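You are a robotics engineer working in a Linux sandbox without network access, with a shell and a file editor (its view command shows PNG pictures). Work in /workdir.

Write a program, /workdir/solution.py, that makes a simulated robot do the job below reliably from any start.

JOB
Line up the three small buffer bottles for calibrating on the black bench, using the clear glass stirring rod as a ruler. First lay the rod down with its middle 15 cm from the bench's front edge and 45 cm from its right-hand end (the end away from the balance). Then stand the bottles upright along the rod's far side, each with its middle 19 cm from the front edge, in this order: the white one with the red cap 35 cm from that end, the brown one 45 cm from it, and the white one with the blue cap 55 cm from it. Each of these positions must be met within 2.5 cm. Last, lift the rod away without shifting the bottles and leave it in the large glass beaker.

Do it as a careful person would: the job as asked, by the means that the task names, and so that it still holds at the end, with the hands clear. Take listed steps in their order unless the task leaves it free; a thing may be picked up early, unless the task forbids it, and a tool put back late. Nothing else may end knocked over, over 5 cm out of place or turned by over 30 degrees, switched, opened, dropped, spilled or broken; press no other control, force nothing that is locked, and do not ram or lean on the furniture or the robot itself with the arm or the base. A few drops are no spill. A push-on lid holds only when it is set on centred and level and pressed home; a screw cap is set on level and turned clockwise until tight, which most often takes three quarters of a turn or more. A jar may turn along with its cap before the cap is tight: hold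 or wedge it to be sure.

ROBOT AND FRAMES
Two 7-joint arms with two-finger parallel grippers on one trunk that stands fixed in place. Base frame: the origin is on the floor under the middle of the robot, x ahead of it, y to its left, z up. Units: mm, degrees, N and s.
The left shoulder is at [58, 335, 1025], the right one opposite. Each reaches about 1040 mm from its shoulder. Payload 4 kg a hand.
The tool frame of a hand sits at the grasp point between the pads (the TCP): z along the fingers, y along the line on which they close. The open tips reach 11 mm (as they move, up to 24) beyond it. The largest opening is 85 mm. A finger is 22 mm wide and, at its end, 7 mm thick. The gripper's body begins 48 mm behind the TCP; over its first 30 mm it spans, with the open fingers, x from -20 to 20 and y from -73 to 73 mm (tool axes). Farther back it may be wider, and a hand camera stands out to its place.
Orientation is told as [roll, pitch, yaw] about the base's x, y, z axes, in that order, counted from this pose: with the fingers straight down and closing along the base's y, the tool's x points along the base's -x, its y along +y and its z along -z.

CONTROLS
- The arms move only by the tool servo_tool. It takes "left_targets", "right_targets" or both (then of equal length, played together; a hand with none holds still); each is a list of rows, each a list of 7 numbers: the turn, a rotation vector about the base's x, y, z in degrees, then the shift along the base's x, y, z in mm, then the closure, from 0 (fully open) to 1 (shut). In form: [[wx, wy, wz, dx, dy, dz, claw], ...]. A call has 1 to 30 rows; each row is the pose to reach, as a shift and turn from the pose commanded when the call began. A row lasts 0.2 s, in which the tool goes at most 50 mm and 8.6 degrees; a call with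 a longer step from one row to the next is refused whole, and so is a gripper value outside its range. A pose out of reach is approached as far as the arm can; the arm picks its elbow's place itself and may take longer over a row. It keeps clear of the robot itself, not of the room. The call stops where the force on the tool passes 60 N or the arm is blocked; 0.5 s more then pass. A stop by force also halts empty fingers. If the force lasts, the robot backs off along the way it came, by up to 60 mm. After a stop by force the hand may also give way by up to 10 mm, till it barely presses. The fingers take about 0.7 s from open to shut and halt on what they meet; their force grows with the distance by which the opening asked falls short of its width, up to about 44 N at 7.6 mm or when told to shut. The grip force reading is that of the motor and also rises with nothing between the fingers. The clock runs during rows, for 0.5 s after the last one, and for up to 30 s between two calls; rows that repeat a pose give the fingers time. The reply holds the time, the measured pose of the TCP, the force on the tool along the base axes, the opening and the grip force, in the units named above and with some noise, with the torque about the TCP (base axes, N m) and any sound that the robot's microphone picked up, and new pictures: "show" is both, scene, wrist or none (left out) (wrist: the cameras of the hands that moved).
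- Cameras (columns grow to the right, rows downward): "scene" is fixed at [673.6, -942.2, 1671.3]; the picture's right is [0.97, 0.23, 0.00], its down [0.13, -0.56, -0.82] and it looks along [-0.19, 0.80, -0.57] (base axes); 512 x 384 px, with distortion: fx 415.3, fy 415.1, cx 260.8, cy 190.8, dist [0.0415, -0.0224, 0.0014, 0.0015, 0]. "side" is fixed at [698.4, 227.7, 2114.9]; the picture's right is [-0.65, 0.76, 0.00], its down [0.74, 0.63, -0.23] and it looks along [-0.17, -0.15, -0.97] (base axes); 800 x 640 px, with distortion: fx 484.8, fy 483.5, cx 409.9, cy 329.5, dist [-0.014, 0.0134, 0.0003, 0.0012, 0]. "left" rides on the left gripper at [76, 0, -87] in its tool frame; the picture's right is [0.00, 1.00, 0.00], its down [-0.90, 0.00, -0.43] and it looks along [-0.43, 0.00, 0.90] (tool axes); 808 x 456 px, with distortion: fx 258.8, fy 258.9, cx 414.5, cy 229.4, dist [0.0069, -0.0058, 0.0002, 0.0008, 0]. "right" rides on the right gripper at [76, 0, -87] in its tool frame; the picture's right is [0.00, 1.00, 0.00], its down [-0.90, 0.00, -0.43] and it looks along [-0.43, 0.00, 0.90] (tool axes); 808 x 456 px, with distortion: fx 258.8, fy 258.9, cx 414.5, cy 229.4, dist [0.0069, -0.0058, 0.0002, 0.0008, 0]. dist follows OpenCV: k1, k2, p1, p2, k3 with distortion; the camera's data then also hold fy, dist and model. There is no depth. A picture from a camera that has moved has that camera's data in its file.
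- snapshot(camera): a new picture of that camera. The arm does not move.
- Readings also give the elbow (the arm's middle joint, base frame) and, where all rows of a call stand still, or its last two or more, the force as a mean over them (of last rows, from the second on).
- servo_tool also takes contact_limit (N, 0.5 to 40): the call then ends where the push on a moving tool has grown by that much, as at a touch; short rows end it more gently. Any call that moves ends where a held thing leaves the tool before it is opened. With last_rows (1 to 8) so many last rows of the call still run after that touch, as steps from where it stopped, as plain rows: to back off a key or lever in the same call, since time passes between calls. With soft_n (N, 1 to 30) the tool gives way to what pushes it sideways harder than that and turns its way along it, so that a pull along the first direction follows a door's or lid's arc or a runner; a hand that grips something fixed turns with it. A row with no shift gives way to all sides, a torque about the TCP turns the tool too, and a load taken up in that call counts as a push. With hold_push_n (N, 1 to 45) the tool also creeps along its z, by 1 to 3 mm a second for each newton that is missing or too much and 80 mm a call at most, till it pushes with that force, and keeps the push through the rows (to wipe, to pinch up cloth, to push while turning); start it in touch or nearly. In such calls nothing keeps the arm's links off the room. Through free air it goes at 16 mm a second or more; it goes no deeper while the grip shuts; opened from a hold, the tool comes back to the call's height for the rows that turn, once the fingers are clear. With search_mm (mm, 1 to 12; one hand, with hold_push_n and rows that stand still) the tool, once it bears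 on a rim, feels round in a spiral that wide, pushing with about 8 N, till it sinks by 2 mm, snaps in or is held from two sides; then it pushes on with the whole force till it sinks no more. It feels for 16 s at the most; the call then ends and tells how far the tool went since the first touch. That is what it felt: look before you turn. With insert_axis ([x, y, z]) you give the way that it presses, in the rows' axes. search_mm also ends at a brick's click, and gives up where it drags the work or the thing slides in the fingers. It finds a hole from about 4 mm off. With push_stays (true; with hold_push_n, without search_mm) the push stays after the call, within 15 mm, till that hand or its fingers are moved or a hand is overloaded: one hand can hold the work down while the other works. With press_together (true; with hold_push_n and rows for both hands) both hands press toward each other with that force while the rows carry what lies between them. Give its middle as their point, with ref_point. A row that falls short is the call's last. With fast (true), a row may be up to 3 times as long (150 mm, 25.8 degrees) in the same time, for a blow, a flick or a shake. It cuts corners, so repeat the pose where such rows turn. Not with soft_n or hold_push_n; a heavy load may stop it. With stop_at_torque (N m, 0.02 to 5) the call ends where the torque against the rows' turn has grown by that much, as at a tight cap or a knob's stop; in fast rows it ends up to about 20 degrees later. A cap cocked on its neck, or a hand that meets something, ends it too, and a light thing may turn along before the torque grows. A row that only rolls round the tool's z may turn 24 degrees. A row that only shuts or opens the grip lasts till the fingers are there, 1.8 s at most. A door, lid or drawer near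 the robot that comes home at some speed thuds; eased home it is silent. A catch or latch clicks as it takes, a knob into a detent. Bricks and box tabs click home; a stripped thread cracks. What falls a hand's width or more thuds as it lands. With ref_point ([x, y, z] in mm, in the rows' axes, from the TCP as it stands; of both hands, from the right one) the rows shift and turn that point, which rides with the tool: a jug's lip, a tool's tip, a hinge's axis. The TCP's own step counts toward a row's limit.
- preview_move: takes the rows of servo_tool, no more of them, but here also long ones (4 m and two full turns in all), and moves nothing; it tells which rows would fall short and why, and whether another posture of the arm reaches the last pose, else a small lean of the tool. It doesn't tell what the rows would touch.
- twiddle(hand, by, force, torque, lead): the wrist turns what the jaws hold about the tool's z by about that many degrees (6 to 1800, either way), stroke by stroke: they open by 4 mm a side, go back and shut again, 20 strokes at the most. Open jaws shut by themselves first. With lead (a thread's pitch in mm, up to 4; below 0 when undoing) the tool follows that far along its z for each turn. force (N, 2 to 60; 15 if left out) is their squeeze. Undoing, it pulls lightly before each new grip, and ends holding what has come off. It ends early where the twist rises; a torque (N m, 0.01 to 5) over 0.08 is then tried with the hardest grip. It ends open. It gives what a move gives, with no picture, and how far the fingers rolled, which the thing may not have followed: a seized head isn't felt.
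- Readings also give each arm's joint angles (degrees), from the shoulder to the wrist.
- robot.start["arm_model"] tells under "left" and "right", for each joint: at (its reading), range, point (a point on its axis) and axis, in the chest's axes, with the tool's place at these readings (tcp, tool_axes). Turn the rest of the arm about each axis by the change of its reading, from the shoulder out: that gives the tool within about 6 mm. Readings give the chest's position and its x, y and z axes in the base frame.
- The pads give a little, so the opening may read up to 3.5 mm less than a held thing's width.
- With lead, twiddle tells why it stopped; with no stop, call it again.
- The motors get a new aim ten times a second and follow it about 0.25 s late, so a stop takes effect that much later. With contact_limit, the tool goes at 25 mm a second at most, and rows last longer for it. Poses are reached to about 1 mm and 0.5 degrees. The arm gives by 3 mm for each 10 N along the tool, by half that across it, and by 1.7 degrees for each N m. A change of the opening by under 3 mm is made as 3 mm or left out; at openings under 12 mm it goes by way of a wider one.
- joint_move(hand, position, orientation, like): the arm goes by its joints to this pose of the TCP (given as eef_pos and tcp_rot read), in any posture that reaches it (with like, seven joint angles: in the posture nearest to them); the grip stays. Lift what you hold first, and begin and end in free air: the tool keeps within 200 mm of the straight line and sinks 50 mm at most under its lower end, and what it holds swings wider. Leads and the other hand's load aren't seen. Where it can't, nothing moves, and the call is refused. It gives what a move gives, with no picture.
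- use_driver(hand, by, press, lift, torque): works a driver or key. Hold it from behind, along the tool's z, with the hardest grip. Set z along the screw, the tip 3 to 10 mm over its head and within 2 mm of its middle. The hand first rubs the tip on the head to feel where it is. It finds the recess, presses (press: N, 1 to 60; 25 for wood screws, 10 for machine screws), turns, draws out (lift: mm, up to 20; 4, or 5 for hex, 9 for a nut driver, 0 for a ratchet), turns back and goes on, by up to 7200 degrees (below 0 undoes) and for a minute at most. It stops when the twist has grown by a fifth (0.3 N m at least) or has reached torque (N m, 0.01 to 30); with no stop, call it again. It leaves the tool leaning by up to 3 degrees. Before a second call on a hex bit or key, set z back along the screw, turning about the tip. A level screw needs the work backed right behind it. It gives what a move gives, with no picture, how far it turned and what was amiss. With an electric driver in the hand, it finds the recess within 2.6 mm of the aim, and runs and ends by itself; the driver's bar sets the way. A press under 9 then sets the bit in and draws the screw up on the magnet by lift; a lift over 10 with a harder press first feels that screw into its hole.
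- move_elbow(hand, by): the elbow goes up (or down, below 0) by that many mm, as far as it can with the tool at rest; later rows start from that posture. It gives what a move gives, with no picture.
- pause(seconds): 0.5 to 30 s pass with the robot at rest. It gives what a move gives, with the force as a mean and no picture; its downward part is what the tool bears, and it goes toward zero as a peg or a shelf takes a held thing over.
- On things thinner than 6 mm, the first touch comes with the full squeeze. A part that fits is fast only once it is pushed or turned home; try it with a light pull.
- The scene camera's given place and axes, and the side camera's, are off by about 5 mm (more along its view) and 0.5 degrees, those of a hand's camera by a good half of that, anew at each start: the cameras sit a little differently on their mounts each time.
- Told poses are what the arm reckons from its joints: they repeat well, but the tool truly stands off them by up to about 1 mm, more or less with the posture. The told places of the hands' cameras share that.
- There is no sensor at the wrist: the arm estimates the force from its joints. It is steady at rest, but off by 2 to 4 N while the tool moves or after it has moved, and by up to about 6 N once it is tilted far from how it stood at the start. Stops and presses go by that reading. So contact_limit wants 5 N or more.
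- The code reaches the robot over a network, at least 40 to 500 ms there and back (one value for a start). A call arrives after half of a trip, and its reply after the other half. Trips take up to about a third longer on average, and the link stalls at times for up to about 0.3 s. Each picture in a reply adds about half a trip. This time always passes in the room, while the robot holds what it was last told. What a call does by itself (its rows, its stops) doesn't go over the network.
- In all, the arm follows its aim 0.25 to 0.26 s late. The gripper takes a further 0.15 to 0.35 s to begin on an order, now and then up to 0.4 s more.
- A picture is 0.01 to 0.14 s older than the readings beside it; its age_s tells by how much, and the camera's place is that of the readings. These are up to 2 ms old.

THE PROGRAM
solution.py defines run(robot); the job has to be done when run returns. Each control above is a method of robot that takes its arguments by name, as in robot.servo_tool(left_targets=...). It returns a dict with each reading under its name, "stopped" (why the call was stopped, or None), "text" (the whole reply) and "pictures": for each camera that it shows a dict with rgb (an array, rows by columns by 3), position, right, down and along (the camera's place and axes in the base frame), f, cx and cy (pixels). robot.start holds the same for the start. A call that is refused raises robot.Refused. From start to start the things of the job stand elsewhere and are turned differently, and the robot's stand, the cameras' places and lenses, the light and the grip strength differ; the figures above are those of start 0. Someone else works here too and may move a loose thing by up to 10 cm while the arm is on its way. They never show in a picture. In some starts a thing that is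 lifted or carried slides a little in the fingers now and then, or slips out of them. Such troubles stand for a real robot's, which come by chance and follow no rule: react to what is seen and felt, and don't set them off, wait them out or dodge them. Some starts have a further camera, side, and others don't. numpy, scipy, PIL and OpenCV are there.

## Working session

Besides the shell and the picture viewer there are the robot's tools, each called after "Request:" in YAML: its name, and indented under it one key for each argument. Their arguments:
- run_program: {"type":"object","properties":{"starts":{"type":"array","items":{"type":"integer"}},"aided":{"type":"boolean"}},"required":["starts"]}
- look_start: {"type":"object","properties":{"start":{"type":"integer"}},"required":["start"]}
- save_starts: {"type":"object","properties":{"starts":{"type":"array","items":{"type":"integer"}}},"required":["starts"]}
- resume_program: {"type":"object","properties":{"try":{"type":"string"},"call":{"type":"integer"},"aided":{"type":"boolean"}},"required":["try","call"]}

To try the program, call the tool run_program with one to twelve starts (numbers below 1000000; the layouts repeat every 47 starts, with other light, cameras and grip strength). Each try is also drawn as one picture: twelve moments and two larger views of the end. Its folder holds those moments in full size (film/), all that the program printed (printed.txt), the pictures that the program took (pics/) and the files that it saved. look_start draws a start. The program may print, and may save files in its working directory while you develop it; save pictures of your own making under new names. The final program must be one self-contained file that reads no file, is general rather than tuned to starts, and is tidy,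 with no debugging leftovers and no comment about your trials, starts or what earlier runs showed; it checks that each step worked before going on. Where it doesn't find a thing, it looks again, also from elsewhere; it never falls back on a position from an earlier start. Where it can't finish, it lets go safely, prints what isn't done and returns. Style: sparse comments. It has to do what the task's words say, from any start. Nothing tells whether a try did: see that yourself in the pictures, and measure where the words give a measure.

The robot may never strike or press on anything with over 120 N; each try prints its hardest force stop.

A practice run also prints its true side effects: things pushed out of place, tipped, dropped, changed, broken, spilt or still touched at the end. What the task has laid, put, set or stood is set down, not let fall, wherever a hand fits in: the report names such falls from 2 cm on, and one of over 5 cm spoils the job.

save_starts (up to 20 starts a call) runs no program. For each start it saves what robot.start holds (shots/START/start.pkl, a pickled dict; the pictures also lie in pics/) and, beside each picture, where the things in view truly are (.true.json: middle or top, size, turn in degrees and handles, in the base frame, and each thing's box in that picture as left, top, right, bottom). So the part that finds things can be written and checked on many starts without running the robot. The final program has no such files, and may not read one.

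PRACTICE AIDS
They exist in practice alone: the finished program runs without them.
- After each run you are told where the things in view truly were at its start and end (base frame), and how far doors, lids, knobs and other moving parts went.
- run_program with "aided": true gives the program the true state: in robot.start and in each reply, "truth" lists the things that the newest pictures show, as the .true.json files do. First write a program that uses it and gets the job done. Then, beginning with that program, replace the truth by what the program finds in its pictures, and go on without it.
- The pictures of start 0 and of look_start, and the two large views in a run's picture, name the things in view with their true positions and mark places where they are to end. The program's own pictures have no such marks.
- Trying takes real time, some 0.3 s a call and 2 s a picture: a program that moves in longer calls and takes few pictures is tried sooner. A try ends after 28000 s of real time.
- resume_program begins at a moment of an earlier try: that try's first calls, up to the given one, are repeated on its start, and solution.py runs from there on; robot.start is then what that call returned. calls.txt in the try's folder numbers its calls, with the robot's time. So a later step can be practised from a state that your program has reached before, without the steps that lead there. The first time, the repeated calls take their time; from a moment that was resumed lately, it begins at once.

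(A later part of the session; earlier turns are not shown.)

```bash
cd /workdir && cat src/a_head.py src/c_plan.py
```

```text
"""Line up three buffer bottles along a glass rod, then leave the rod in the beaker.

Units are mm and degrees, in the robot's base frame. Places on the bench are given as
(from the front edge, from the right-hand end).
"""
from collections import namedtuple
from functools import lru_cache
from itertools import product

import cv2
import numpy as np
from scipy.optimize import least_squares
from scipy.spatial.transform import Rotation

ROD_PLACE = (150.0, 450.0)
BOTTLE_PLACES = {"red": (190.0, 350.0), "brown": (190.0, 450.0), "blue": (190.0, 550.0)}
FINGER_ROOM = 5.0  # rod and bottles each keep this much farther apart, to let the hand in
CLOSE_ENOUGH = 17.0
RESTING_SLANT = 25

ROD_LENGTH, ROD_RADIUS = 250.0, 3.5
BOTTLE_RADIUS, SHOULDER_HEIGHT = 28.0, 106.0
CAP_RADIUS = {"red": 17.5, "brown": 20.0, "blue": 17.5}
CAP_FOOT, BOTTLE_HEIGHT = 114.0, 133.0
BEAKER_RADIUS, BEAKER_HEIGHT, BEAKER_FLOOR = 54.0, 146.0, 4.0
BENCH_DEPTH, WORK_LENGTH = 580.0, 980.0
KEEP_OUT = (((120, 960, 0), (480, 1260, 172)),  # the balance
            ((325, -30, 470), (700, 2000, 1500)),  # the wall shelf
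            ((BENCH_DEPTH, -30, 0), (700, 2000, 1500)))  # the wall

SHOULDERS = {"left": np.array([58.0, 335.0, 1025.0]), "right": np.array([58.0, -335.0, 1025.0])}
UPPER_ARM, FOREARM, WRIST_TO_TCP, REACH = 422.0, 316.0, 309.5, 733.0
FULL_GAP, ROD_GAP, CAP_GAP = 85.3, 20.0, 60.0

X, Y, Z = np.eye(3)
Pose = namedtuple("Pose", "p R")
Rod = namedtuple("Rod", "middle axis")
Bottle = namedtuple("Bottle", "foot axis")


class Setback(Exception):
    """A step did not work; it can be tried again after a new look."""


# ---------------------------------------------------------------- geometry

def unit(v):
    return v / np.linalg.norm(v, axis=-1, keepdims=True)


def flat(v):
    return v * (1.0, 1.0, 0.0)


def apart(a, b):
    return float(np.linalg.norm(flat(a - b)))


def heading(v):
    return float(np.degrees(np.arctan2(v[1], v[0])))


def level(azimuth):
    return np.array([np.cos(np.radians(azimuth)), np.sin(np.radians(azimuth)), 0.0])


def turn(axis, degrees):
    return Rotation.from_rotvec(np.radians(degrees) * axis).as_matrix()


def turn_between(R0, R1):
    return Rotation.from_matrix(R1 @ R0.T).as_rotvec(degrees=True)


def aim(azimuth, tilt):
    """Fingers tilted from straight down towards azimuth, with the camera on top."""
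    ahead, s, c = level(azimuth), np.sin(np.radians(tilt)), np.cos(np.radians(tilt))
    x, z = c * ahead + s * Z, s * ahead - c * Z
    return np.column_stack([x, np.cross(z, x), z])


def shifted(pose, by):
    return Pose(pose.p + by, pose.R)


def to_base(pose, points):
    return pose.p + points @ pose.R.T


def to_tool(pose, points):
    return (points - pose.p) @ pose.R


def between(a, b, step, degrees, ease=False):
    """Poses on the way from a to b, b included."""
    w = turn_between(a.R, b.R)
    n = max(np.linalg.norm(b.p - a.p) / step, np.linalg.norm(w) / degrees, 1.0)
    if ease and n > 1:
        n = int(np.ceil(n)) + 1
        shares = np.cumsum(np.r_[0.5, np.ones(n - 2), 0.5]) / (n - 1)
    else:
        shares = np.linspace(0, 1, int(np.ceil(n)) + 1)[1:]
    turns = Rotation.from_rotvec(np.outer(shares, w), degrees=True).as_matrix()
    return [Pose(a.p + s * (b.p - a.p), T @ a.R) for s, T in zip(shares, turns)]


def rod_points(rod, count=26):
    return rod.middle + np.outer(np.linspace(-0.5, 0.5, count) * ROD_LENGTH, rod.axis)


class Bench:
    """The bench top, with its origin at the front right-hand corner."""

    def __init__(self, corner, inward):
        self.corner, self.inward, self.along = corner, inward, np.cross(Z, inward)
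        self.axes = np.array([self.inward, self.along, Z])

    @property
    def height(self):
        return self.corner[2]

    def point(self, depth, length, height=0.0):
        return self.corner + np.array([depth, length, height]) @ self.axes

    def local(self, points):
        return (points - self.corner) @ self.axes.T


# ---------------------------------------------------------------- planning

def finger_tip(gap):
    """How far the finger tips reach beyond the TCP."""
    return np.sqrt(57.5 ** 2 - (gap / 2 - 5.3) ** 2) - 33.0


def box_points(*spans, pitch=11.0):
    ticks = [np.linspace(lo, hi, int(np.ceil((hi - lo) / pitch)) + 1) for lo, hi in spans]
    points = np.array(list(product(*ticks)))
    return points[((points == points.min(0)) | (points == points.max(0))).any(1)]


def tube_points(radius, heights, count=16):
    return np.array([radius * level(a) + h * Z for h in heights for a in np.arange(count) * 360 / count])


@lru_cache(maxsize=None)
def hand_points(gap):
    """The outline of the hand and wrist in the tool frame."""
    y, tip = gap / 2, finger_tip(gap)
    knuckle, driver = np.array([0, y + 26, tip - 50]), np.array([0, 56 + gap / 12, -64 - gap / 4])
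    half = [box_points((-11, 11), (y, y + 7), (tip - 38, tip)),
            box_points((-11, 11), (y + 7, y + 13), (tip - 42, tip - 7)),
            box_points((-14, 14), (y + 2, y + 32), (tip - 57, tip - 42)),
            box_points((-20, 20), (y + 2, y + 13), (-85, tip - 58))]
    half += [box_points((-14, 14), (-7, 7), (-5, 5), pitch=14) + at for at in np.linspace(knuckle, driver, 5)]
    half = np.vstack(half)
    return np.vstack([half, half * (1, -1, 1),
                      box_points((-16, 16), (-41, 41), (-104, -50), pitch=14),
                      box_points((-56, -33), (-19, 19), (-121, -85)),
                      box_points((40, 98), (-16, 16), (-125, -85), pitch=14),
                      box_points((36, 80), (-46, 46), (-166, -138), pitch=16),
                      tube_points(38, np.arange(-102, -260, -15)),
                      tube_points(55, (-270, -310, -350))])


def wrist_strain(side, pose):
    """0 for an easy posture, growing towards the joints' limits; infinite out of reach."""
    finger = pose.R[:, 2]
    line = pose.p - WRIST_TO_TCP * finger - SHOULDERS[side]
    span = np.linalg.norm(line)
    if not 290 < span <= REACH + 0.5:
        return np.inf
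    hinge = unit(np.cross(Z, line))
    droop = np.degrees(np.arccos((FOREARM ** 2 + span ** 2 - UPPER_ARM ** 2) / (2 * FOREARM * span)))
    forearm = turn(hinge, droop) @ line / span
    wrist_axis = unit(np.cross(forearm, finger))
    bend, twist, roll = np.degrees(np.arccos(np.clip(
        [forearm @ finger, hinge @ wrist_axis, -pose.R[:, 1] @ wrist_axis], -1, 1)))
    if not 16 < bend < 113 or twist > 125 or roll > 145:
        return np.inf
    return max(0, 35 - bend) / 10 + max(0, twist - 80) / 20 + max(0, roll - 115) / 15


def drawn_in(side, pose, back, reach=REACH):
    """The pose, moved along back as far as is needed to bring it within reach."""
    line = pose.p - WRIST_TO_TCP * pose.R[:, 2] - SHOULDERS[side]
    ahead = -line @ back
    room = reach ** 2 - line @ line + ahead ** 2
    return shifted(pose, back * max(0.0, ahead - np.sqrt(room))) if room > 0 else pose


class Obstacles:
    """What a hand and its load must keep clear of."""

    def __init__(self, bench, bottles, beaker):
        self.bench, self.beaker, self.posts = bench, beaker, []
        for name, bottle in bottles.items():
            if bottle.axis[2] > 0.9:
                self.posts += [(bottle.foot, BOTTLE_RADIUS, SHOULDER_HEIGHT),
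                               (bottle.foot, CAP_RADIUS[name], BOTTLE_HEIGHT)]
            else:
                self.posts += [(bottle.foot + s * bottle.axis, BOTTLE_RADIUS + 3, 2 * BOTTLE_RADIUS)
                               for s in (15, 45, 75, 110)]

    def clearance(self, points):
        local = self.bench.local(points)
        gaps = [np.maximum(np.subtract(lo, local), local - hi).max(1).min() for lo, hi in KEEP_OUT]
        rings = [(np.hypot(*(points - at).T[:2]) - radius, height) for at, radius, height in self.posts]
        if self.beaker is not None:
            wall = np.abs(np.hypot(*(points - self.beaker).T[:2]) - BEAKER_RADIUS) - 3
            rings.append((wall, BEAKER_HEIGHT))
        for out, height in rings:
            gaps.append(np.hypot(np.maximum(out, 0), np.maximum(local[:, 2] - height, 0)).min())
        return min(gaps)

    def cost(self, side, path, outline, least, ample=20.0):
        """What it costs to take the outline along the path; infinite if it can't be done."""
        strain = max(wrist_strain(side, pose) for pose in path)
        poses = path[:1]
        for a, b in zip(path, path[1:]):
            if strain < np.inf:
                leg = between(a, b, 20.0, 8.0)
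                strain = max(strain, wrist_strain(side, leg[len(leg) // 2]))
                poses = poses + leg
        room = np.inf
        for pose in poses:
            if strain == np.inf or room < least:
                break
            room = min(room, self.clearance(to_base(pose, outline)))
        return np.inf if room < least else strain + 6 * max(0.0, 1 - room / ample) ** 2

    def route(self, side, start, end, outline, least):
        """Cost and poses of a way that stays low where there is room for it."""
        back, (a, b) = -self.bench.inward, self.bench.local(np.array([start.p, end.p]))
        high = (BEAKER_HEIGHT + 10) * Z
        ways = [(0.0, []),
                (0.5, [Pose(self.bench.point(b[0], a[1], a[2]), end.R)]),
                (0.5, [Pose(self.bench.point(a[0], b[1], b[2]), start.R)]),
                (1.0, [shifted(start, 70 * back), shifted(end, -60 * back)]),
                (1.5, [shifted(start, 80 * back), shifted(end, 70 * back)]),
                (5.0, [drawn_in(side, shifted(pose, high), back) for pose in (start, end)])]
        best = np.inf, None
        for detour, via in ways:
            if detour < best[0]:
                cost = detour + self.cost(side, [start, *via, end], outline, least)
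                if cost < best[0]:
                    best = cost, [*via, end]
        return best


def cheapest(options, complete, most=40):
    """The best (cost, plan) among options (cost, ...), which complete turns into (added cost, plan)."""
    best = np.inf, None
    options = sorted((o for o in options if o[0] < np.inf), key=lambda o: o[0])
    for count, (cost, *option) in enumerate(options):
        if cost >= best[0] or (count >= most and best[1] is not None) or count >= 10 * most:
            break
        added, plan = complete(*option)
        if cost + added < best[0]:
            best = cost + added, plan
    return best


RodHold = namedtuple("RodHold", "end offset lean roll")
Plan = namedtuple("Plan", "side hold carry")


def rod_grasp(rod, hold):
    """The pose that pinches the lying rod, with the finger tips on the bench.

    The camera faces the given end (1 or -1) and the pinch lies offset towards it. The hand
    leans along the rod and rolls round it, away from the robot.
    """
    axis = hold.end * rod.axis
    R = turn(axis, -hold.roll * np.sign(axis[1])) @ aim(heading(axis), hold.lean)
    sunk = 11 * abs(R[2, 0]) + (ROD_RADIUS + 7) * abs(R[2, 1])
    depth = finger_tip(2 * ROD_RADIUS) + (ROD_RADIUS - sunk) / R[2, 2]
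    return Pose(rod.middle + hold.offset * axis - depth * R[:, 2], R)


def rod_approach(side, grasp, bench):
    """From above everything to just over the rod; the middle pose is the one to look from."""
    return [drawn_in(side, shifted(grasp, up * Z), -bench.inward, reach)
            for up, reach in ((175, REACH - 15), (60, REACH), (12, REACH))]


def rod_grasps(room, rod, offsets):
    """Each feasible way to take the rod, as (cost, side, hold)."""
    for side, end, offset, lean in product(SHOULDERS, (1, -1), offsets, (0, -12, 12, -25, 25)):
        feasible = 0
        for roll in (0, 3, 6, 8, 10, 12, 13, 14, 15, 16):
            hold = RodHold(end, offset, lean, roll)
            grasp = rod_grasp(rod, hold)
            if wrist_strain(side, shifted(grasp, 6 * Z)) == np.inf or roll + abs(lean) / 2 > 16:
                continue
            cost = room.cost(side, [grasp], hand_points(ROD_GAP), 4.0)
            yield cost + (roll / 7) ** 2 + abs(lean) / 12 + (offset / 90) ** 2, side, hold
            feasible += 1
            if feasible == 3 or cost < 0.1:
                break


def plan_rod_move(room, rod, goal, sides=tuple(SHOULDERS)):
    """Hold and carrying path that lay the rod at goal."""
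    goal = Rod(goal.middle, goal.axis if goal.axis @ rod.axis >= 0 else -goal.axis)
    back, hand = -room.bench.inward, hand_points(ROD_GAP)

    def complete(side, hold):
        grasp = rod_grasp(rod, hold)
        load = to_tool(grasp, rod_points(rod))
        for roll in (0, 3, 6, 9, 12, 15):
            R = rod_grasp(goal, hold._replace(roll=roll)).R
            down = Pose(goal.middle - R @ load.mean(0), R)
            if wrist_strain(side, shifted(down, 25 * Z)) < np.inf:
                break
        else:
            return np.inf, None
        cost = (roll / 9) ** 2 + room.cost(side, [*rod_approach(side, grasp, room.bench), grasp], hand, 4.0) / 2
        cost += room.cost(side, [*rod_approach(side, down, room.bench), down], hand, 4.0)
        if cost == np.inf:
            return cost, None
        lifted = drawn_in(side, shifted(grasp, 25 * Z + 8 * back), back)
        way_cost, way = room.route(side, lifted, shifted(down, 25 * Z), np.vstack([hand, load]), 4.0)
        return cost + way_cost, way and Plan(side, hold, [lifted, *way, down])

    options = rod_grasps(room, rod, (0, -25, 25, -50, 50, -75, 75, -100, 100))
    return cheapest((o for o in options if o[1] in sides), complete)[1]


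def beaker_poses(beaker, held, azimuth, slant):
    """Poses to look at the beaker, to start down into it and to stand the held rod in it.

    The rod enters at the given slant and ends at RESTING_SLANT, its top towards azimuth.
    """
    ahead = level(azimuth)

    def with_foot_at(foot, lean):
        R = aim(azimuth, 90 - lean + np.degrees(np.arctan2(held.axis[2], held.axis[0])))
        return Pose(foot - R @ (held.middle - held.axis * ROD_LENGTH / 2), R)

    sweep = (BEAKER_HEIGHT - BEAKER_FLOOR) * np.tan(np.radians(RESTING_SLANT))
    return [Pose(beaker - 105 * ahead + (BEAKER_HEIGHT + 130) * Z, aim(azimuth, 42)),
            with_foot_at(beaker - 15 * ahead + (BEAKER_HEIGHT + 25) * Z, slant),
            with_foot_at(beaker - sweep / 2 * ahead + (BEAKER_FLOOR + 4) * Z, RESTING_SLANT)]


def plan_insertion(room, side, start, held):
    """Cost and (azimuth, slant) of the best way to take the held rod from start into the beaker."""
    outline = np.vstack([hand_points(ROD_GAP), rod_points(held)])

    def complete(way):
        look, above, inside = beaker_poses(room.beaker, held, *way)
        cost = room.cost(side, [look, above], outline, 12.0)
        if cost < np.inf:
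            cost += room.cost(side, [start, look], outline, 12.0)
        if cost < np.inf:
            cost += room.cost(side, [above, inside], outline, 4.0, ample=8.0)
        return cost, way

    options = [(max(wrist_strain(side, pose) for pose in beaker_poses(room.beaker, held, *way))
                + abs(way[0] - heading(start.R[:, 0])) / 90 + (RESTING_SLANT - way[1]) / 20, way)
               for way in product(range(-90, 91, 15), (RESTING_SLANT, 15, 5))]
    return cheapest(options, complete, most=5)


def plan_rod_stow(room, rod):
    """Hold and lifting path after which the rod can be stood in the beaker."""
    back, hand = -room.bench.inward, hand_points(ROD_GAP)

    def complete(side, hold):
        grasp = rod_grasp(rod, hold)
        held = Rod(to_tool(grasp, rod.middle), hold.end * rod.axis @ grasp.R)
        approach = rod_approach(side, grasp, room.bench)
        cost = room.cost(side, [*approach, grasp], hand, 4.0) / 2
        lift = [drawn_in(side, shifted(grasp, up * Z + out * back), back, reach)
                for up, out, reach in ((20, 5, REACH), (80, 40, REACH), (200, 60, REACH - 15))]
        if cost < np.inf:
            cost += room.cost(side, [grasp, *lift], np.vstack([hand, rod_points(held)]), 4.0) / 2
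        if cost < np.inf:
            cost += plan_insertion(room, side, lift[-1], held)[0]
        return cost, Plan(side, hold, lift)

    return cheapest(rod_grasps(room, rod, (47, 50, 53, 70, 85, 100)), complete, most=10)[1]


def cap_grasp(foot, azimuth, tilt):
    """The pose that takes a standing bottle by its cap, with the pads clear of the shoulder."""
    R = aim(azimuth, tilt)
    return Pose(foot + (CAP_FOOT + 10.5) * Z - (finger_tip(38) - 12) * R[:, 2], R)


def cap_approach(grasp):
    return [shifted(grasp, 25 * Z - 70 * grasp.R[:, 2]), grasp]


def plan_bottle_move(room, foot, goal):
    """Hold (azimuth, tilt) and carrying path that stand the bottle at goal."""
    hand = hand_points(CAP_GAP)
    body = tube_points(BOTTLE_RADIUS, (0, 45, 90))

    def ways(side, place, tilt):
        straight = heading(place - SHOULDERS[side])
        found = []
        for azimuth in straight + np.arange(-45, 46, 15):
            grasp = cap_grasp(place, azimuth, tilt)
            cost = wrist_strain(side, shifted(grasp, 25 * Z)) + abs(azimuth - straight) / 60
            if cost < np.inf:
                found.append((cost + room.cost(side, cap_approach(grasp), hand, 5.0), azimuth))
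        return sorted(found)[:3]

    def complete(side, tilt, azimuth, last_azimuth):
        grasp, down = cap_grasp(foot, azimuth, tilt), cap_grasp(goal, last_azimuth, tilt)
        lifted = shifted(grasp, 25 * Z)
        outline = np.vstack([hand_points(40.0), to_tool(grasp, foot + body)])
        cost, way = room.route(side, lifted, shifted(down, 25 * Z), outline, 4.0)
        return cost, way and Plan(side, (azimuth, tilt), [lifted, *way, down])

    options = [(a[0] + b[0] + abs(tilt - 38) / 15 + abs(a[1] - b[1]) / 90, side, tilt, a[1], b[1])
               for side, tilt in product(SHOULDERS, (22, 30, 38, 46, 54, 62))
               for a, b in product(ways(side, foot, tilt), ways(side, goal, tilt))]
    return cheapest(options, complete, most=12)[1]
```

```bash
cd /workdir && cat src/d_arm.py src/e_job.py
```

```text
# ---------------------------------------------------------------- motion

class Arm:
    def __init__(self, robot, side):
        self.robot, self.side, self.reading = robot, side, robot.start
        self.outward = np.sign(SHOULDERS[side][1])
        self.opening = self.gap
        self.trail = []  # where the hand has been since it took hold of something

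    @property
    def pose(self):
        angles = Rotation.from_euler("xyz", self.reading[self.side + "_tcp_rot"], degrees=True)
        return Pose(np.array(self.reading[self.side + "_eef_pos"]), angles.as_matrix() @ np.diag([-1, 1, -1]))

    @property
    def gap(self):
        return self.reading[self.side + "_finger_gap"]

    def rows(self, poses):
        now, claw = self.pose, float(np.clip(1 - self.opening / FULL_GAP, 0, 1))
        return {self.side + "_targets": [[*map(float, (*turn_between(now.R, q.R), *(q.p - now.p))), claw]
                                         for q in poses]}

    def play(self, poses, **options):
        """Runs through the poses, one to a row; tells why it was stopped, if it was."""
        for first in range(0, len(poses), 30):
            try:
                self.reading = self.robot.servo_tool(**self.rows(poses[first:first + 30]), **options)
            except self.robot.Refused as refusal:
                raise Setback(f"a move was refused: {refusal}")
            if self.reading["stopped"]:
                return self.reading["stopped"]

    def go(self, *path, step=40.0, **options):
        for pose in path:
            if self.trail:
                self.trail.append(self.pose)
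            stopped = self.play(between(self.pose, pose, step, min(7.0, step / 4), ease=True), **options)
            if stopped:
                raise Setback(stopped)
            if np.linalg.norm(self.pose.p - pose.p) > 6 or np.linalg.norm(turn_between(self.pose.R, pose.R)) > 4:
                raise Setback(f"the {self.side} hand fell short of its aim")

    def feel(self, pose, force=6.0, step=1.5):
        """Creeps towards the pose; tells whether it touched something on the way."""
        return bool(self.play(between(self.pose, pose, step, 2.0), contact_limit=force))

    def grip(self, opening):
        self.opening = opening
        self.play([self.pose])

    def can_reach(self, path):
        return "fall short" not in self.robot.preview_move(**self.rows(path))["text"]

    def look(self):
        return View(self.robot.snapshot(camera=self.side)["pictures"][self.side], self.pose, self.gap)

    def unwind(self):
        """Turns the camera to the far side, the way that brings the last joint off its end."""
        model = self.robot.start["arm_model"][self.side]
        way = -np.sign(self.reading[self.side + "_joint angles"][6] * model["axis"][6][2])
        if self.pose.R[0, 0] < -0.5:
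            self.go(Pose(self.parking.p, turn(Z, 90 * way) @ self.pose.R))

    @property
    def parking(self):
        return Pose(np.array([470.0, 430.0 * self.outward, 1190.0]), aim(0, 10))

    def park(self):
        if np.linalg.norm(self.pose.p - self.parking.p) > 10 or self.pose.R[0, 0] < 0.9:
            self.go(self.parking)


# ---------------------------------------------------------------- the job

class Job:
    def __init__(self, robot):
        self.robot = robot
        self.arms = {side: Arm(robot, side) for side in SHOULDERS}
        self.bench = self.rod = self.beaker = None
        self.bottles = {}
        self.lined_up = self.stowed = False

    def obstacles(self, without=None):
        return Obstacles(self.bench, {n: b for n, b in self.bottles.items() if n != without}, self.beaker)

    def employ(self, side):
        for arm in self.arms.values():
            if arm.side != side:
                arm.park()
        return self.arms[side]

    def lookout(self, arm, x=580.0, y=230.0):
        return Pose(np.array([x, y * arm.outward, 1190.0]), aim(0, 36))

    def overview(self):
        views = []
        for arm in self.arms.values():
            arm.opening = 0.0
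            arm.go(self.lookout(arm))
            views.append(arm.look())
        return views

    def feel_bench(self):
        """Sets the bench's height by a light touch at a free spot."""
        arm, room = self.employ("right"), self.obstacles()
        spots = [Pose(self.bench.point(depth, length, finger_tip(0)), aim(0, 0))
                 for depth, length in product((50, 90), (150, 250, 350, 450))]

        def space(pose):
            to_rod = np.hypot(*(rod_points(self.rod) - pose.p).T[:2]).min() if self.rod else np.inf
            return min(room.clearance(to_base(pose, hand_points(0.0))), to_rod, 60.0)

        spot = max(spots, key=space)
        arm.go(shifted(spot, 180 * Z), shifted(spot, 25 * Z))
        touched = arm.feel(shifted(spot, -25 * Z), force=7.0)
        height = arm.pose.p[2] - finger_tip(0)
        arm.go(shifted(spot, 180 * Z))
        if not touched:
            raise Setback("the bench top was not where it was seen")
        return height

    def rod_goal(self):
        return Rod(self.bench.point(ROD_PLACE[0] - FINGER_ROOM, ROD_PLACE[1], ROD_RADIUS), self.bench.along)

    def rod_in_place(self):
        return (self.rod is not None and apart(self.rod.middle, self.bench.point(*ROD_PLACE)) < CLOSE_ENOUGH
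                and abs(self.rod.axis @ self.bench.inward) < 0.06)

    def bottle_in_place(self, name):
        bottle = self.bottles.get(name)
        return (bottle is not None and bottle.axis[2] > 0.9
                and apart(bottle.foot, self.bench.point(*BOTTLE_PLACES[name])) < CLOSE_ENOUGH)

    def take_rod(self, plan):
        arm = self.employ(plan.side)
        arm.opening = ROD_GAP
        arm.go(*rod_approach(arm.side, rod_grasp(self.rod, plan.hold), self.bench)[:2])
        self.recheck_rod(arm)
        grasp = rod_grasp(self.rod, plan.hold)
        _, look, near = rod_approach(arm.side, grasp, self.bench)
        arm.go(look, step=15.0)
        arm.go(near, step=5.0, contact_limit=10)
        rise = 6.5 * abs(grasp.R[2, 1])  # the lower finger lifts by this as it closes
        for _ in range(2):
            arm.feel(shifted(grasp, -3 * Z))
            if arm.pose.p[2] < grasp.p[2] + rise + 2.5:
                break
        else:
            raise Setback("a finger came down on the rod")
        arm.play([Pose(flat(grasp.p) + (arm.pose.p[2] - rise - 0.8) * Z, grasp.R)])
        arm.grip(0.0)
        if not 3 < arm.gap < 10:
            raise Setback("the fingers missed the rod")
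        arm.trail = [arm.pose]
        return arm, grasp

    def set_down(self, arm, pose, opening):
        arm.go(shifted(pose, 14 * Z), step=6.0)
        for _ in range(2):
            arm.feel(shifted(pose, -4 * Z))
            if arm.pose.p[2] < pose.p[2] + 3:
                break
        arm.grip(opening)
        arm.trail = []

    def lay_rod(self, goal):
        plan = plan_rod_move(self.obstacles(), self.rod, goal)
        if plan is None:
            raise Setback("there is no safe way to move the rod")
        arm, grasp = self.take_rod(plan)
        lifted, *way, down = plan.carry
        arm.go(lifted, step=8.0)
        arm.go(*way, step=20.0)
        self.set_down(arm, down, ROD_GAP)
        arm.go(*rod_approach(arm.side, down, self.bench)[:0:-1], step=12.0)
        arm.go(rod_approach(arm.side, down, self.bench)[0])

    def stand_bottle(self, name, goal):
        plan = plan_bottle_move(self.obstacles(without=name), self.bottles[name].foot, goal)
        if plan is None:
            raise Setback(f"there is no safe way to move the {name} bottle")
        arm = self.employ(plan.side)
        arm.opening = CAP_GAP
        arm.go(cap_approach(cap_grasp(self.bottles[name].foot, *plan.hold))[0])
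        self.recheck_bottle(arm, name)
        near, grasp = cap_approach(cap_grasp(self.bottles[name].foot, *plan.hold))
        arm.go(near, step=15.0)
        arm.go(grasp, step=5.0, contact_limit=10)
        arm.grip(0.0)
        if abs(arm.gap + 1 - 2 * CAP_RADIUS[name]) > 5:
            raise Setback(f"the fingers missed the {name} bottle's cap")
        arm.trail = [arm.pose]
        lifted, *way, down = plan.carry
        arm.go(lifted, step=8.0)
        arm.go(*way, step=20.0)
        self.set_down(arm, down, CAP_GAP)
        arm.go(cap_approach(down)[0], step=15.0)

    def stow_rod(self):
        plan = plan_rod_stow(self.obstacles(), self.rod)
        if plan is None:
            raise Setback("there is no safe way to take the rod to the beaker")
        arm, grasp = self.take_rod(plan)
        held = Rod(to_tool(grasp, self.rod.middle), plan.hold.end * self.rod.axis @ grasp.R)
        arm.go(plan.carry[0], step=6.0)
        arm.go(*plan.carry[1:], step=20.0)
        way = plan_insertion(self.obstacles(), arm.side, arm.pose, held)[1]
        if way is None:
            raise Setback("there is no safe way into the beaker")
        arm.go(beaker_poses(self.beaker, held, *way)[0], step=25.0)
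        self.recheck_beaker(arm)
        _, above, inside = beaker_poses(self.beaker, held, *way)
        arm.go(above, step=20.0)
        arm.trail.append(arm.pose)
        arm.feel(inside, force=8.0, step=5.0)
        arm.grip(30.0)
        arm.trail = []
        arm.go(shifted(inside, 15 * Z - 60 * inside.R[:, 2]), step=12.0)
        arm.go(shifted(arm.pose, 70 * Z - 30 * flat(inside.R[:, 2])))

    def withdraw(self, arm):
        """Puts back what the hand still holds and brings the hand up clear of the bench."""
        if arm.trail and arm.gap > 3:
            first, *rest = arm.trail
            arm.go(*rest[:1:-1], step=20.0)
            self.set_down(arm, first, arm.gap + 15)
        arm.trail = []
        if arm.pose.p[2] < self.bench.height + 200:
            arm.grip(max(arm.opening, arm.gap + 15) if arm.opening < 1 else arm.opening)
            up = self.bench.height + 200 - arm.pose.p[2]
            start = arm.pose
            arm.go(*(drawn_in(arm.side, shifted(start, h * Z), -self.bench.inward) for h in (up / 3, up)), step=15.0)

    def next_step(self):
        if not self.lined_up and not self.rod_in_place():
            return self.lay_rod(self.rod_goal())
        for name, (depth, length) in BOTTLE_PLACES.items():
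            if not self.bottle_in_place(name):
                return self.stand_bottle(name, self.bench.point(depth + FINGER_ROOM, length))
        self.lined_up = True
        self.stow_rod()

    def done(self):
        return self.stowed and all(map(self.bottle_in_place, BOTTLE_PLACES))

    def work(self):
        for arm in self.arms.values():
            arm.unwind()
        self.survey()
        self.feel_bench()
        for _ in range(14):
            try:
                self.survey()
                if self.done():
                    break
                self.next_step()
            except Setback as setback:
                print("Trying again:", setback)
                for arm in self.arms.values():
                    self.withdraw(arm)
        for arm in self.arms.values():
            arm.park()


def run(robot):
    Job(robot).work()
```

```bash
cd /workdir && cat dev/harness.py dev/aided.py dev/tail.py dev/geo.py mont.py dev/tplan.py; ls runs dev view | head -120
```

```text
# ======== development harness
import pickle as _pk, time as _time
_NAMES = {'acid buffer bottle': 'red', 'neutral buffer bottle': 'brown', 'alkaline buffer bottle': 'blue', 'stirring rod': 'rod', 'large beaker': 'beaker', 'balance bench top': 'bench'}
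class _Spy:
    def __init__(s, robot):
        s.r = robot; s.start = robot.start; s.Refused = robot.Refused; s.truth = {}; s.last = dict(robot.start); s.n = 0; s.calls = 0
        s.log = open('log.txt', 'w'); s.see(robot.start); s.tag = ''
    def see(s, rep):
        s.last.update(rep); s.seen = set()
        for t in rep.get('truth') or []:
            if t['name'] in _NAMES:
                k = _NAMES[t['name']]; o = s.truth.get(k)
                if o and k != 'bench' and (np.abs(np.subtract(o['centre'], t['centre'])).max() > 1 or (k != 'rod' and abs(o['tilt'] - t['tilt']) > 1)):
                    print('      ~', k, o['centre'], '->', t['centre'], t['yaw'], t['tilt'], t['foot_top_z'], file=s.log, flush=True)
                s.truth[k] = t; s.seen.add(k)
    def __getattr__(s, name):
        def call(**kw):
            import inspect
            who = [f.function for f in inspect.stack()[1:7] if f.function not in ('play', 'go', 'call', 'run', 'work', 'next_step', '<module>', '_run_code', '_run_module_as_main')]
            rep = getattr(s.r, name)(**kw); s.see(rep); s.calls += 1
            if name == 'snapshot':
                h = kw['camera']; s.n += 1
                d = dict(pic=rep['pictures'][h], cam=h, truth=dict(s.truth), seen=s.seen, who=who, n=s.n)
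                if h in ('left', 'right'): d.update(pos=s.last[h + '_eef_pos'], rot=s.last[h + '_tcp_rot'], gap=s.last[h + '_finger_gap'])
                d['pic'] = dict(d['pic'], rgb=None); d['call'] = s.calls
                _pk.dump(d, open(f'v{s.n:03d}.pkl', 'wb'))
                print(s.calls, 'snap', s.n, h, who[1:3], file=s.log, flush=True)
            elif name != 'preview_move':
                h = kw.get('hand') or ('left' if 'left_targets' in kw else 'right'); l = s.last
                print(s.calls, l['clock'], h[0], who[:2], l[h + '_eef_pos'], l[h + '_tcp_rot'], 'F', l[h + '_force'], 'gap', l[h + '_finger_gap'], 'q', [round(a) for a in l[h + '_joint angles']], (rep['stopped'] or '')[:110], [x for x in rep['text'].split('\n') if 'sound' in x or 'heard' in x], file=s.log, flush=True)
            else: print(s.calls, 'preview', rep['text'], file=s.log, flush=True)
            return rep
        return call

class View:
    def __init__(s, *a): pass
def _upd(self):
    T = self.robot.truth; b = T['bench']['top']
    self.bench = Bench(np.array([b[0] - 230, b[1] - 500, 835.]), X)
    f = lambda n: np.array([*T[n]['centre'][:2], 835.])
    self.bottles = {k: Bottle(f(k), Z) for k in BOTTLE_PLACES}; self.beaker = f('beaker')
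    self.rod = Rod(f('rod') + 3.5 * Z, level(T['rod']['yaw'])); self.stowed = T['rod']['centre'][2] > 900
def _survey(self): self.overview(); _upd(self)
def _rerod(self, arm):
    old = self.rod; arm.look(); _upd(self)
    if self.rod.axis @ old.axis < 0: self.rod = Rod(self.rod.middle, -self.rod.axis)
    if apart(old.middle, self.rod.middle) > 10: raise Setback('rod moved')
def _rebot(self, arm, name):
    old = self.bottles[name]; arm.look(); _upd(self)
    if apart(old.foot, self.bottles[name].foot) > 10: raise Setback('bottle moved')
def _rebeak(self, arm):
    old = self.beaker; arm.look(); _upd(self)
    if apart(old, self.beaker) > 10: print('beaker moved')
Job.survey, Job.recheck_rod, Job.recheck_bottle, Job.recheck_beaker = _survey, _rerod, _rebot, _rebeak

_run = run
def run(robot):
    _run(_Spy(robot))
import numpy as np, cv2, pickle
from base import *
def project(pic, P):
    P = np.asarray(P, float); d = P - pic['position']
    z = d @ pic['along']; x = d @ pic['right'] / z; y = d @ pic['down'] / z
    k1, k2, p1, p2, k3 = pic['dist']; r2 = x * x + y * y
    g = 1 + r2 * (k1 + r2 * (k2 + r2 * k3))
    u = x * g + 2 * p1 * x * y + p2 * (r2 + 2 * x * x); v = y * g + p1 * (r2 + 2 * y * y) + 2 * p2 * x * y
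    return np.stack([u * pic['f'] + pic['cx'], v * pic['fy'] + pic['cy']], -1)
def plane_view(pic, o, a, b, ra, rb, res=1.):
    A, B = np.meshgrid(np.arange(*ra, res), np.arange(*rb, res))
    uv = project(pic, o + A[..., None] * a + B[..., None] * b).astype(np.float32)
    return cv2.remap(pic['rgb'], uv[..., 0], uv[..., 1], cv2.INTER_CUBIC)
import cv2, numpy as np, sys
def mont(files, out, cols=3, scale=1.0, labels=None):
    ims=[cv2.imread(f) if isinstance(f,str) else f for f in files]
    ims=[cv2.resize(i,None,fx=scale,fy=scale,interpolation=cv2.INTER_AREA if scale<1 else cv2.INTER_CUBIC) for i in ims]
    h=max(i.shape[0] for i in ims); w=max(i.shape[1] for i in ims)
    rows=(len(ims)+cols-1)//cols
    M=np.zeros((rows*h,cols*w,3),np.uint8)
    for k,i in enumerate(ims):
        r,c=divmod(k,cols); M[r*h:r*h+i.shape[0],c*w:c*w+i.shape[1]]=i
        if labels: cv2.putText(M,str(labels[k]),(c*w+5,r*h+18),cv2.FONT_HERSHEY_SIMPLEX,0.6,(0,255,0),2)
    cv2.imwrite(out,M)
import sys, json, glob, time
ns={}
exec(open('/workdir/src/a_head.py').read()+open('/workdir/src/c_plan.py').read(), ns); globals().update(ns)
def truth(i):
    T={}
    for f in glob.glob(f'/workdir/shots/{i%47}/pics/*.true.json'):
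        for t in json.load(open(f))['things']: T[t['name']]=t
    b=T['balance bench top']['top']; bench=Bench(np.array([b[0]-230,b[1]-500,835.]),X)
    f=lambda n:np.array([*T[n]['centre'][:2],835.])
    bottles={k:Bottle(f(n+' buffer bottle'),Z) for k,n in (('red','acid'),('brown','neutral'),('blue','alkaline'))}
    return bench,bottles,f('large beaker'),Rod(f('stirring rod')+3.5*Z,Y)
if __name__=='__main__':
  for i in map(int,sys.argv[1:]) if len(sys.argv)>1 else range(47):
    bench,bottles,beaker,rod=truth(i); t=time.time()
    goal=Rod(bench.point(145,450,3.5),Y)
    p=plan_rod_move(Obstacles(bench,bottles,beaker),rod,goal); s=f'{i}: '
    s+= f'{p.side[0]} {tuple(p.hold)} n{len(p.carry)} {time.time()-t:.1f}s' if p else 'NONE'
    for k in bottles:
        t=time.time(); g=bench.point(195,BOTTLE_PLACES[k][1])
        p=plan_bottle_move(Obstacles(bench,{a:b for a,b in bottles.items() if a!=k},beaker),bottles[k].foot,g)
        s+= f' | {p.side[0]} {p.hold[0]:.0f},{p.hold[1]} n{len(p.carry)}{"HIGH" if p.carry[1].p[2]>1050 else ""}' if p else ' | NONE'
        bottles[k]=Bottle(g,Z)
    t=time.time(); room=Obstacles(bench,bottles,beaker)
    p=plan_rod_stow(room,goal)
    if p:
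        g=rod_grasp(goal,p.hold); held=Rod(to_tool(g,goal.middle),p.hold.end*goal.axis@g.R)
        c,w=plan_insertion(room,p.side,p.carry[-1],held)
        s+= f' | {p.side[0]} {tuple(p.hold)} clr {room.clearance(to_base(g,hand_points(20.))):.0f} {w} {c:.1f} {time.time()-t:.1f}s'
    else: s+=' | NONE'
    print(s,flush=True)
dev:
aided.py
base.py
e1.py
e2.py
e3.py
e4.py
e5.py
geo.py
harness.py
tail.py
tplan.py

runs:
004_start0
005_start0
006_start0
007_start0
008_start0
009_start0
010_start0
010_start13
011_start1
011_start13
011_start2
011_start3
011_start4
011_start5
011_start6
011_start7

view:
a.png
b.png
scene.png
side.png
```

```bash
cd /workdir && grep -n '~' runs/011_*/log.txt | cut -c1-170 | awk -F: '{print $1": "$2":"$3}' | grep -v "^$" | wc -l; for s in 5 6; do echo "== $s"; tail -n 22 runs/011_start$s/log.txt | cut -c1-260; done
```

```text
198
== 5
97 190.9 r ['stow_rod'] [634.6, -1.2, 941.1] [3.1, 0.3, -90.0] F [-0.2, 1.4, -1.1] gap 6.8 q [23, 54, -22, 43, 19, 83, 52]  []
      ~ rod [636.0, -51.0, 920.0] -> [610.0, -51.0, 1039.0] 90.0 2 [1035.0, 1043.0]
98 193.2 r ['stow_rod'] [608.7, -1.3, 1059.2] [3.1, -0.2, -89.9] F [-0.7, 1.2, 1.0] gap 6.8 q [27, 51, -21, 27, 19, 101, 54]  []
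      ~ rod [610.0, -51.0, 1039.0] -> [593.0, 249.0, 1063.0] 75.0 42 [976.0, 1149.0]
99 196.4 r ['stow_rod'] [598.6, 271.6, 1111.5] [-0.2, 42.0, -105.0] F [-0.4, 0.1, -3.5] gap 6.8 q [31, 52, -33, 32, 6, 62, 30]  []
100 snap 18 right ['_rebeak', 'stow_rod']
      ~ rod [593.0, 249.0, 1063.0] -> [631.0, 390.0, 1127.0] 74.0 75 [1005.0, 1249.0]
101 199.0 r ['stow_rod'] [628.7, 382.1, 1180.3] [-1.1, 75.2, -106.3] F [-0.4, 1.4, -5.4] gap 6.8 q [27, 60, -51, 40, -3, 24, 47]  []
      ~ rod [631.0, 390.0, 1127.0] -> [630.0, 391.0, 981.0] 76.0 66 [865.0, 1097.0]
102 205.8 r ['feel', 'stow_rod'] [630.1, 392.3, 1034.9] [0.8, 66.3, -104.3] F [-1.3, 2.2, -5.9] gap 6.8 q [29, 66, -46, 43, -1, 22, 47]  []
      ~ rod [630.0, 391.0, 981.0] -> [632.0, 392.0, 957.0] 75.0 65 [842.0, 1072.0]
103 207.5 r ['feel', 'stow_rod'] [631.9, 393.6, 1010.7] [-0.4, 65.3, -105.3] F [-1.3, 1.5, -4.7] gap 6.8 q [29, 68, -46, 42, 0, 22, 48]  []
      ~ rod [632.0, 392.0, 957.0] -> [635.0, 394.0, 943.0] 73.0 57 [837.0, 1049.0]
104 208.8 r ['grip', 'stow_rod'] [631.9, 393.6, 1011.0] [-0.4, 65.3, -105.3] F [-1.4, 1.5, -4.4] gap 30.0 q [29, 68, -46, 42, 0, 22, 48]  []
105 210.8 r ['stow_rod'] [618.0, 340.4, 1051.2] [-0.2, 64.9, -105.2] F [-1.2, 2.1, -4.8] gap 30.0 q [22, 60, -48, 56, -2, 19, 47]  []
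106 212.1 r ['stow_rod'] [611.0, 313.6, 1120.9] [-0.1, 64.8, -105.1] F [-0.6, 0.3, -3.9] gap 30.0 q [20, 53, -48, 56, -2, 25, 44]  []
107 214.1 l ['overview', '_survey'] [576.5, 239.9, 1191.6] [-0.6, 36.8, 179.6] F [-12.4, 12.7, 1.2] gap 0.0 q [28, 4, 14, 87, 10, 54, -18]  []
108 215.0 l ['overview', '_survey'] [580.6, 234.6, 1192.0] [-0.6, 37.1, 179.6] F [-10.8, 15.1, 0.5] gap 0.0 q [29, 4, 14, 87, 10, 54, -18]  []
109 snap 19 left ['overview', '_survey']
110 219.1 r ['overview', '_survey'] [580.0, -229.6, 1190.2] [0.1, 36.0, -179.9] F [0.3, 1.4, -0.8] gap 0.0 q [16, 5, 0, 85, 12, 55, -20]  []
111 snap 20 right ['overview', '_survey']
112 221.3 l ['park'] [472.7, 418.0, 1186.6] [0.6, 8.2, -179.4] F [2.4, -3.2, 0.1] gap 0.0 q [9, 10, 29, 72, -8, 92, 18]  []
== 6
97 185.7 r ['stow_rod'] [633.5, -99.1, 940.1] [-3.0, 0.1, 90.2] F [0.0, -1.5, 1.9] gap 6.8 q [22, 45, -1, 58, 2, 74, -113]  []
      ~ rod [634.0, -50.0, 917.0] -> [615.0, -49.0, 1037.0] 90.0 1 [1033.0, 1041.0]
98 188.0 r ['stow_rod'] [613.8, -98.5, 1059.9] [-3.0, 0.1, 90.2] F [-0.4, -1.2, 1.0] gap 6.8 q [23, 40, 0, 46, 1, 92, -113]  []
      ~ rod [615.0, -49.0, 1037.0] -> [537.0, 185.0, 1059.0] 179.0 42 [973.0, 1145.0]
99 192.1 r ['stow_rod'] [560.2, 185.1, 1110.0] [-0.2, 41.9, 179.9] F [-0.3, -1.3, -0.2] gap 6.8 q [59, 41, -3, 49, 40, 71, -68]  []
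100 snap 18 right ['_rebeak', 'stow_rod']
      ~ rod [538.0, 185.0, 1059.0] -> [703.0, 184.0, 1118.0] 179.0 65 [1004.0, 1233.0]
101 194.7 r ['stow_rod'] [704.4, 184.5, 1174.5] [-0.4, 64.9, 179.5] F [-0.6, -0.3, 1.0] gap 6.8 q [57, 49, 7, 41, 54, 57, -71]  []
      ~ rod [703.0, 184.0, 1118.0] -> [686.0, 185.0, 970.0] 179.0 65 [855.0, 1084.0]
102 201.2 r ['feel', 'stow_rod'] [688.2, 185.3, 1025.9] [-0.6, 64.8, 179.3] F [0.3, -0.6, 1.0] gap 6.8 q [62, 52, 14, 61, 64, 45, -98]  []
      ~ rod [686.0, 185.0, 970.0] -> [684.0, 184.0, 954.0] 180.0 65 [839.0, 1069.0]
103 202.4 r ['feel', 'stow_rod'] [685.6, 184.6, 1010.3] [0.1, 65.2, -179.6] F [0.0, -1.2, 0.9] gap 6.8 q [63, 53, 15, 64, 66, 43, -101]  []
      ~ rod [684.0, 184.0, 954.0] -> [687.0, 187.0, 943.0] -178.0 57 [837.0, 1049.0]
104 203.7 r ['grip', 'stow_rod'] [685.7, 184.6, 1010.4] [0.0, 65.2, -179.6] F [0.1, -1.3, 1.2] gap 30.0 q [63, 53, 15, 64, 66, 43, -101]  []
105 205.7 r ['stow_rod'] [632.6, 185.6, 1051.5] [0.1, 65.2, -180.0] F [0.4, -1.0, -0.5] gap 30.0 q [68, 47, 15, 68, 65, 48, -100]  []
106 206.8 r ['stow_rod'] [604.9, 185.5, 1121.6] [0.0, 65.1, 179.9] F [0.2, -0.7, 1.2] gap 30.0 q [69, 41, 13, 65, 62, 54, -92]  []
107 208.8 l ['overview', '_survey'] [579.2, 237.7, 1191.9] [1.0, 35.9, -179.6] F [-1.6, 14.4, 1.1] gap 0.0 q [27, 4, 14, 86, 7, 55, -16]  []
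108 209.5 l ['overview', '_survey'] [580.7, 232.7, 1191.3] [0.7, 36.4, -179.7] F [-1.9, 18.2, 2.7] gap 0.0 q [28, 5, 14, 86, 8, 54, -17]  []
109 snap 19 left ['overview', '_survey']
110 212.7 r ['overview', '_survey'] [580.6, -230.0, 1189.8] [0.1, 35.8, -179.8] F [-0.9, -2.2, 0.5] gap 0.0 q [24, 5, 8, 85, 10, 55, -19]  []
111 snap 20 right ['overview', '_survey']
112 215.5 l ['park'] [470.3, 419.7, 1185.4] [-1.4, 9.4, 179.3] F [-0.9, 0.3, 1.0] gap 0.0 q [7, 8, 25, 74, -5, 90, 17]  []
```

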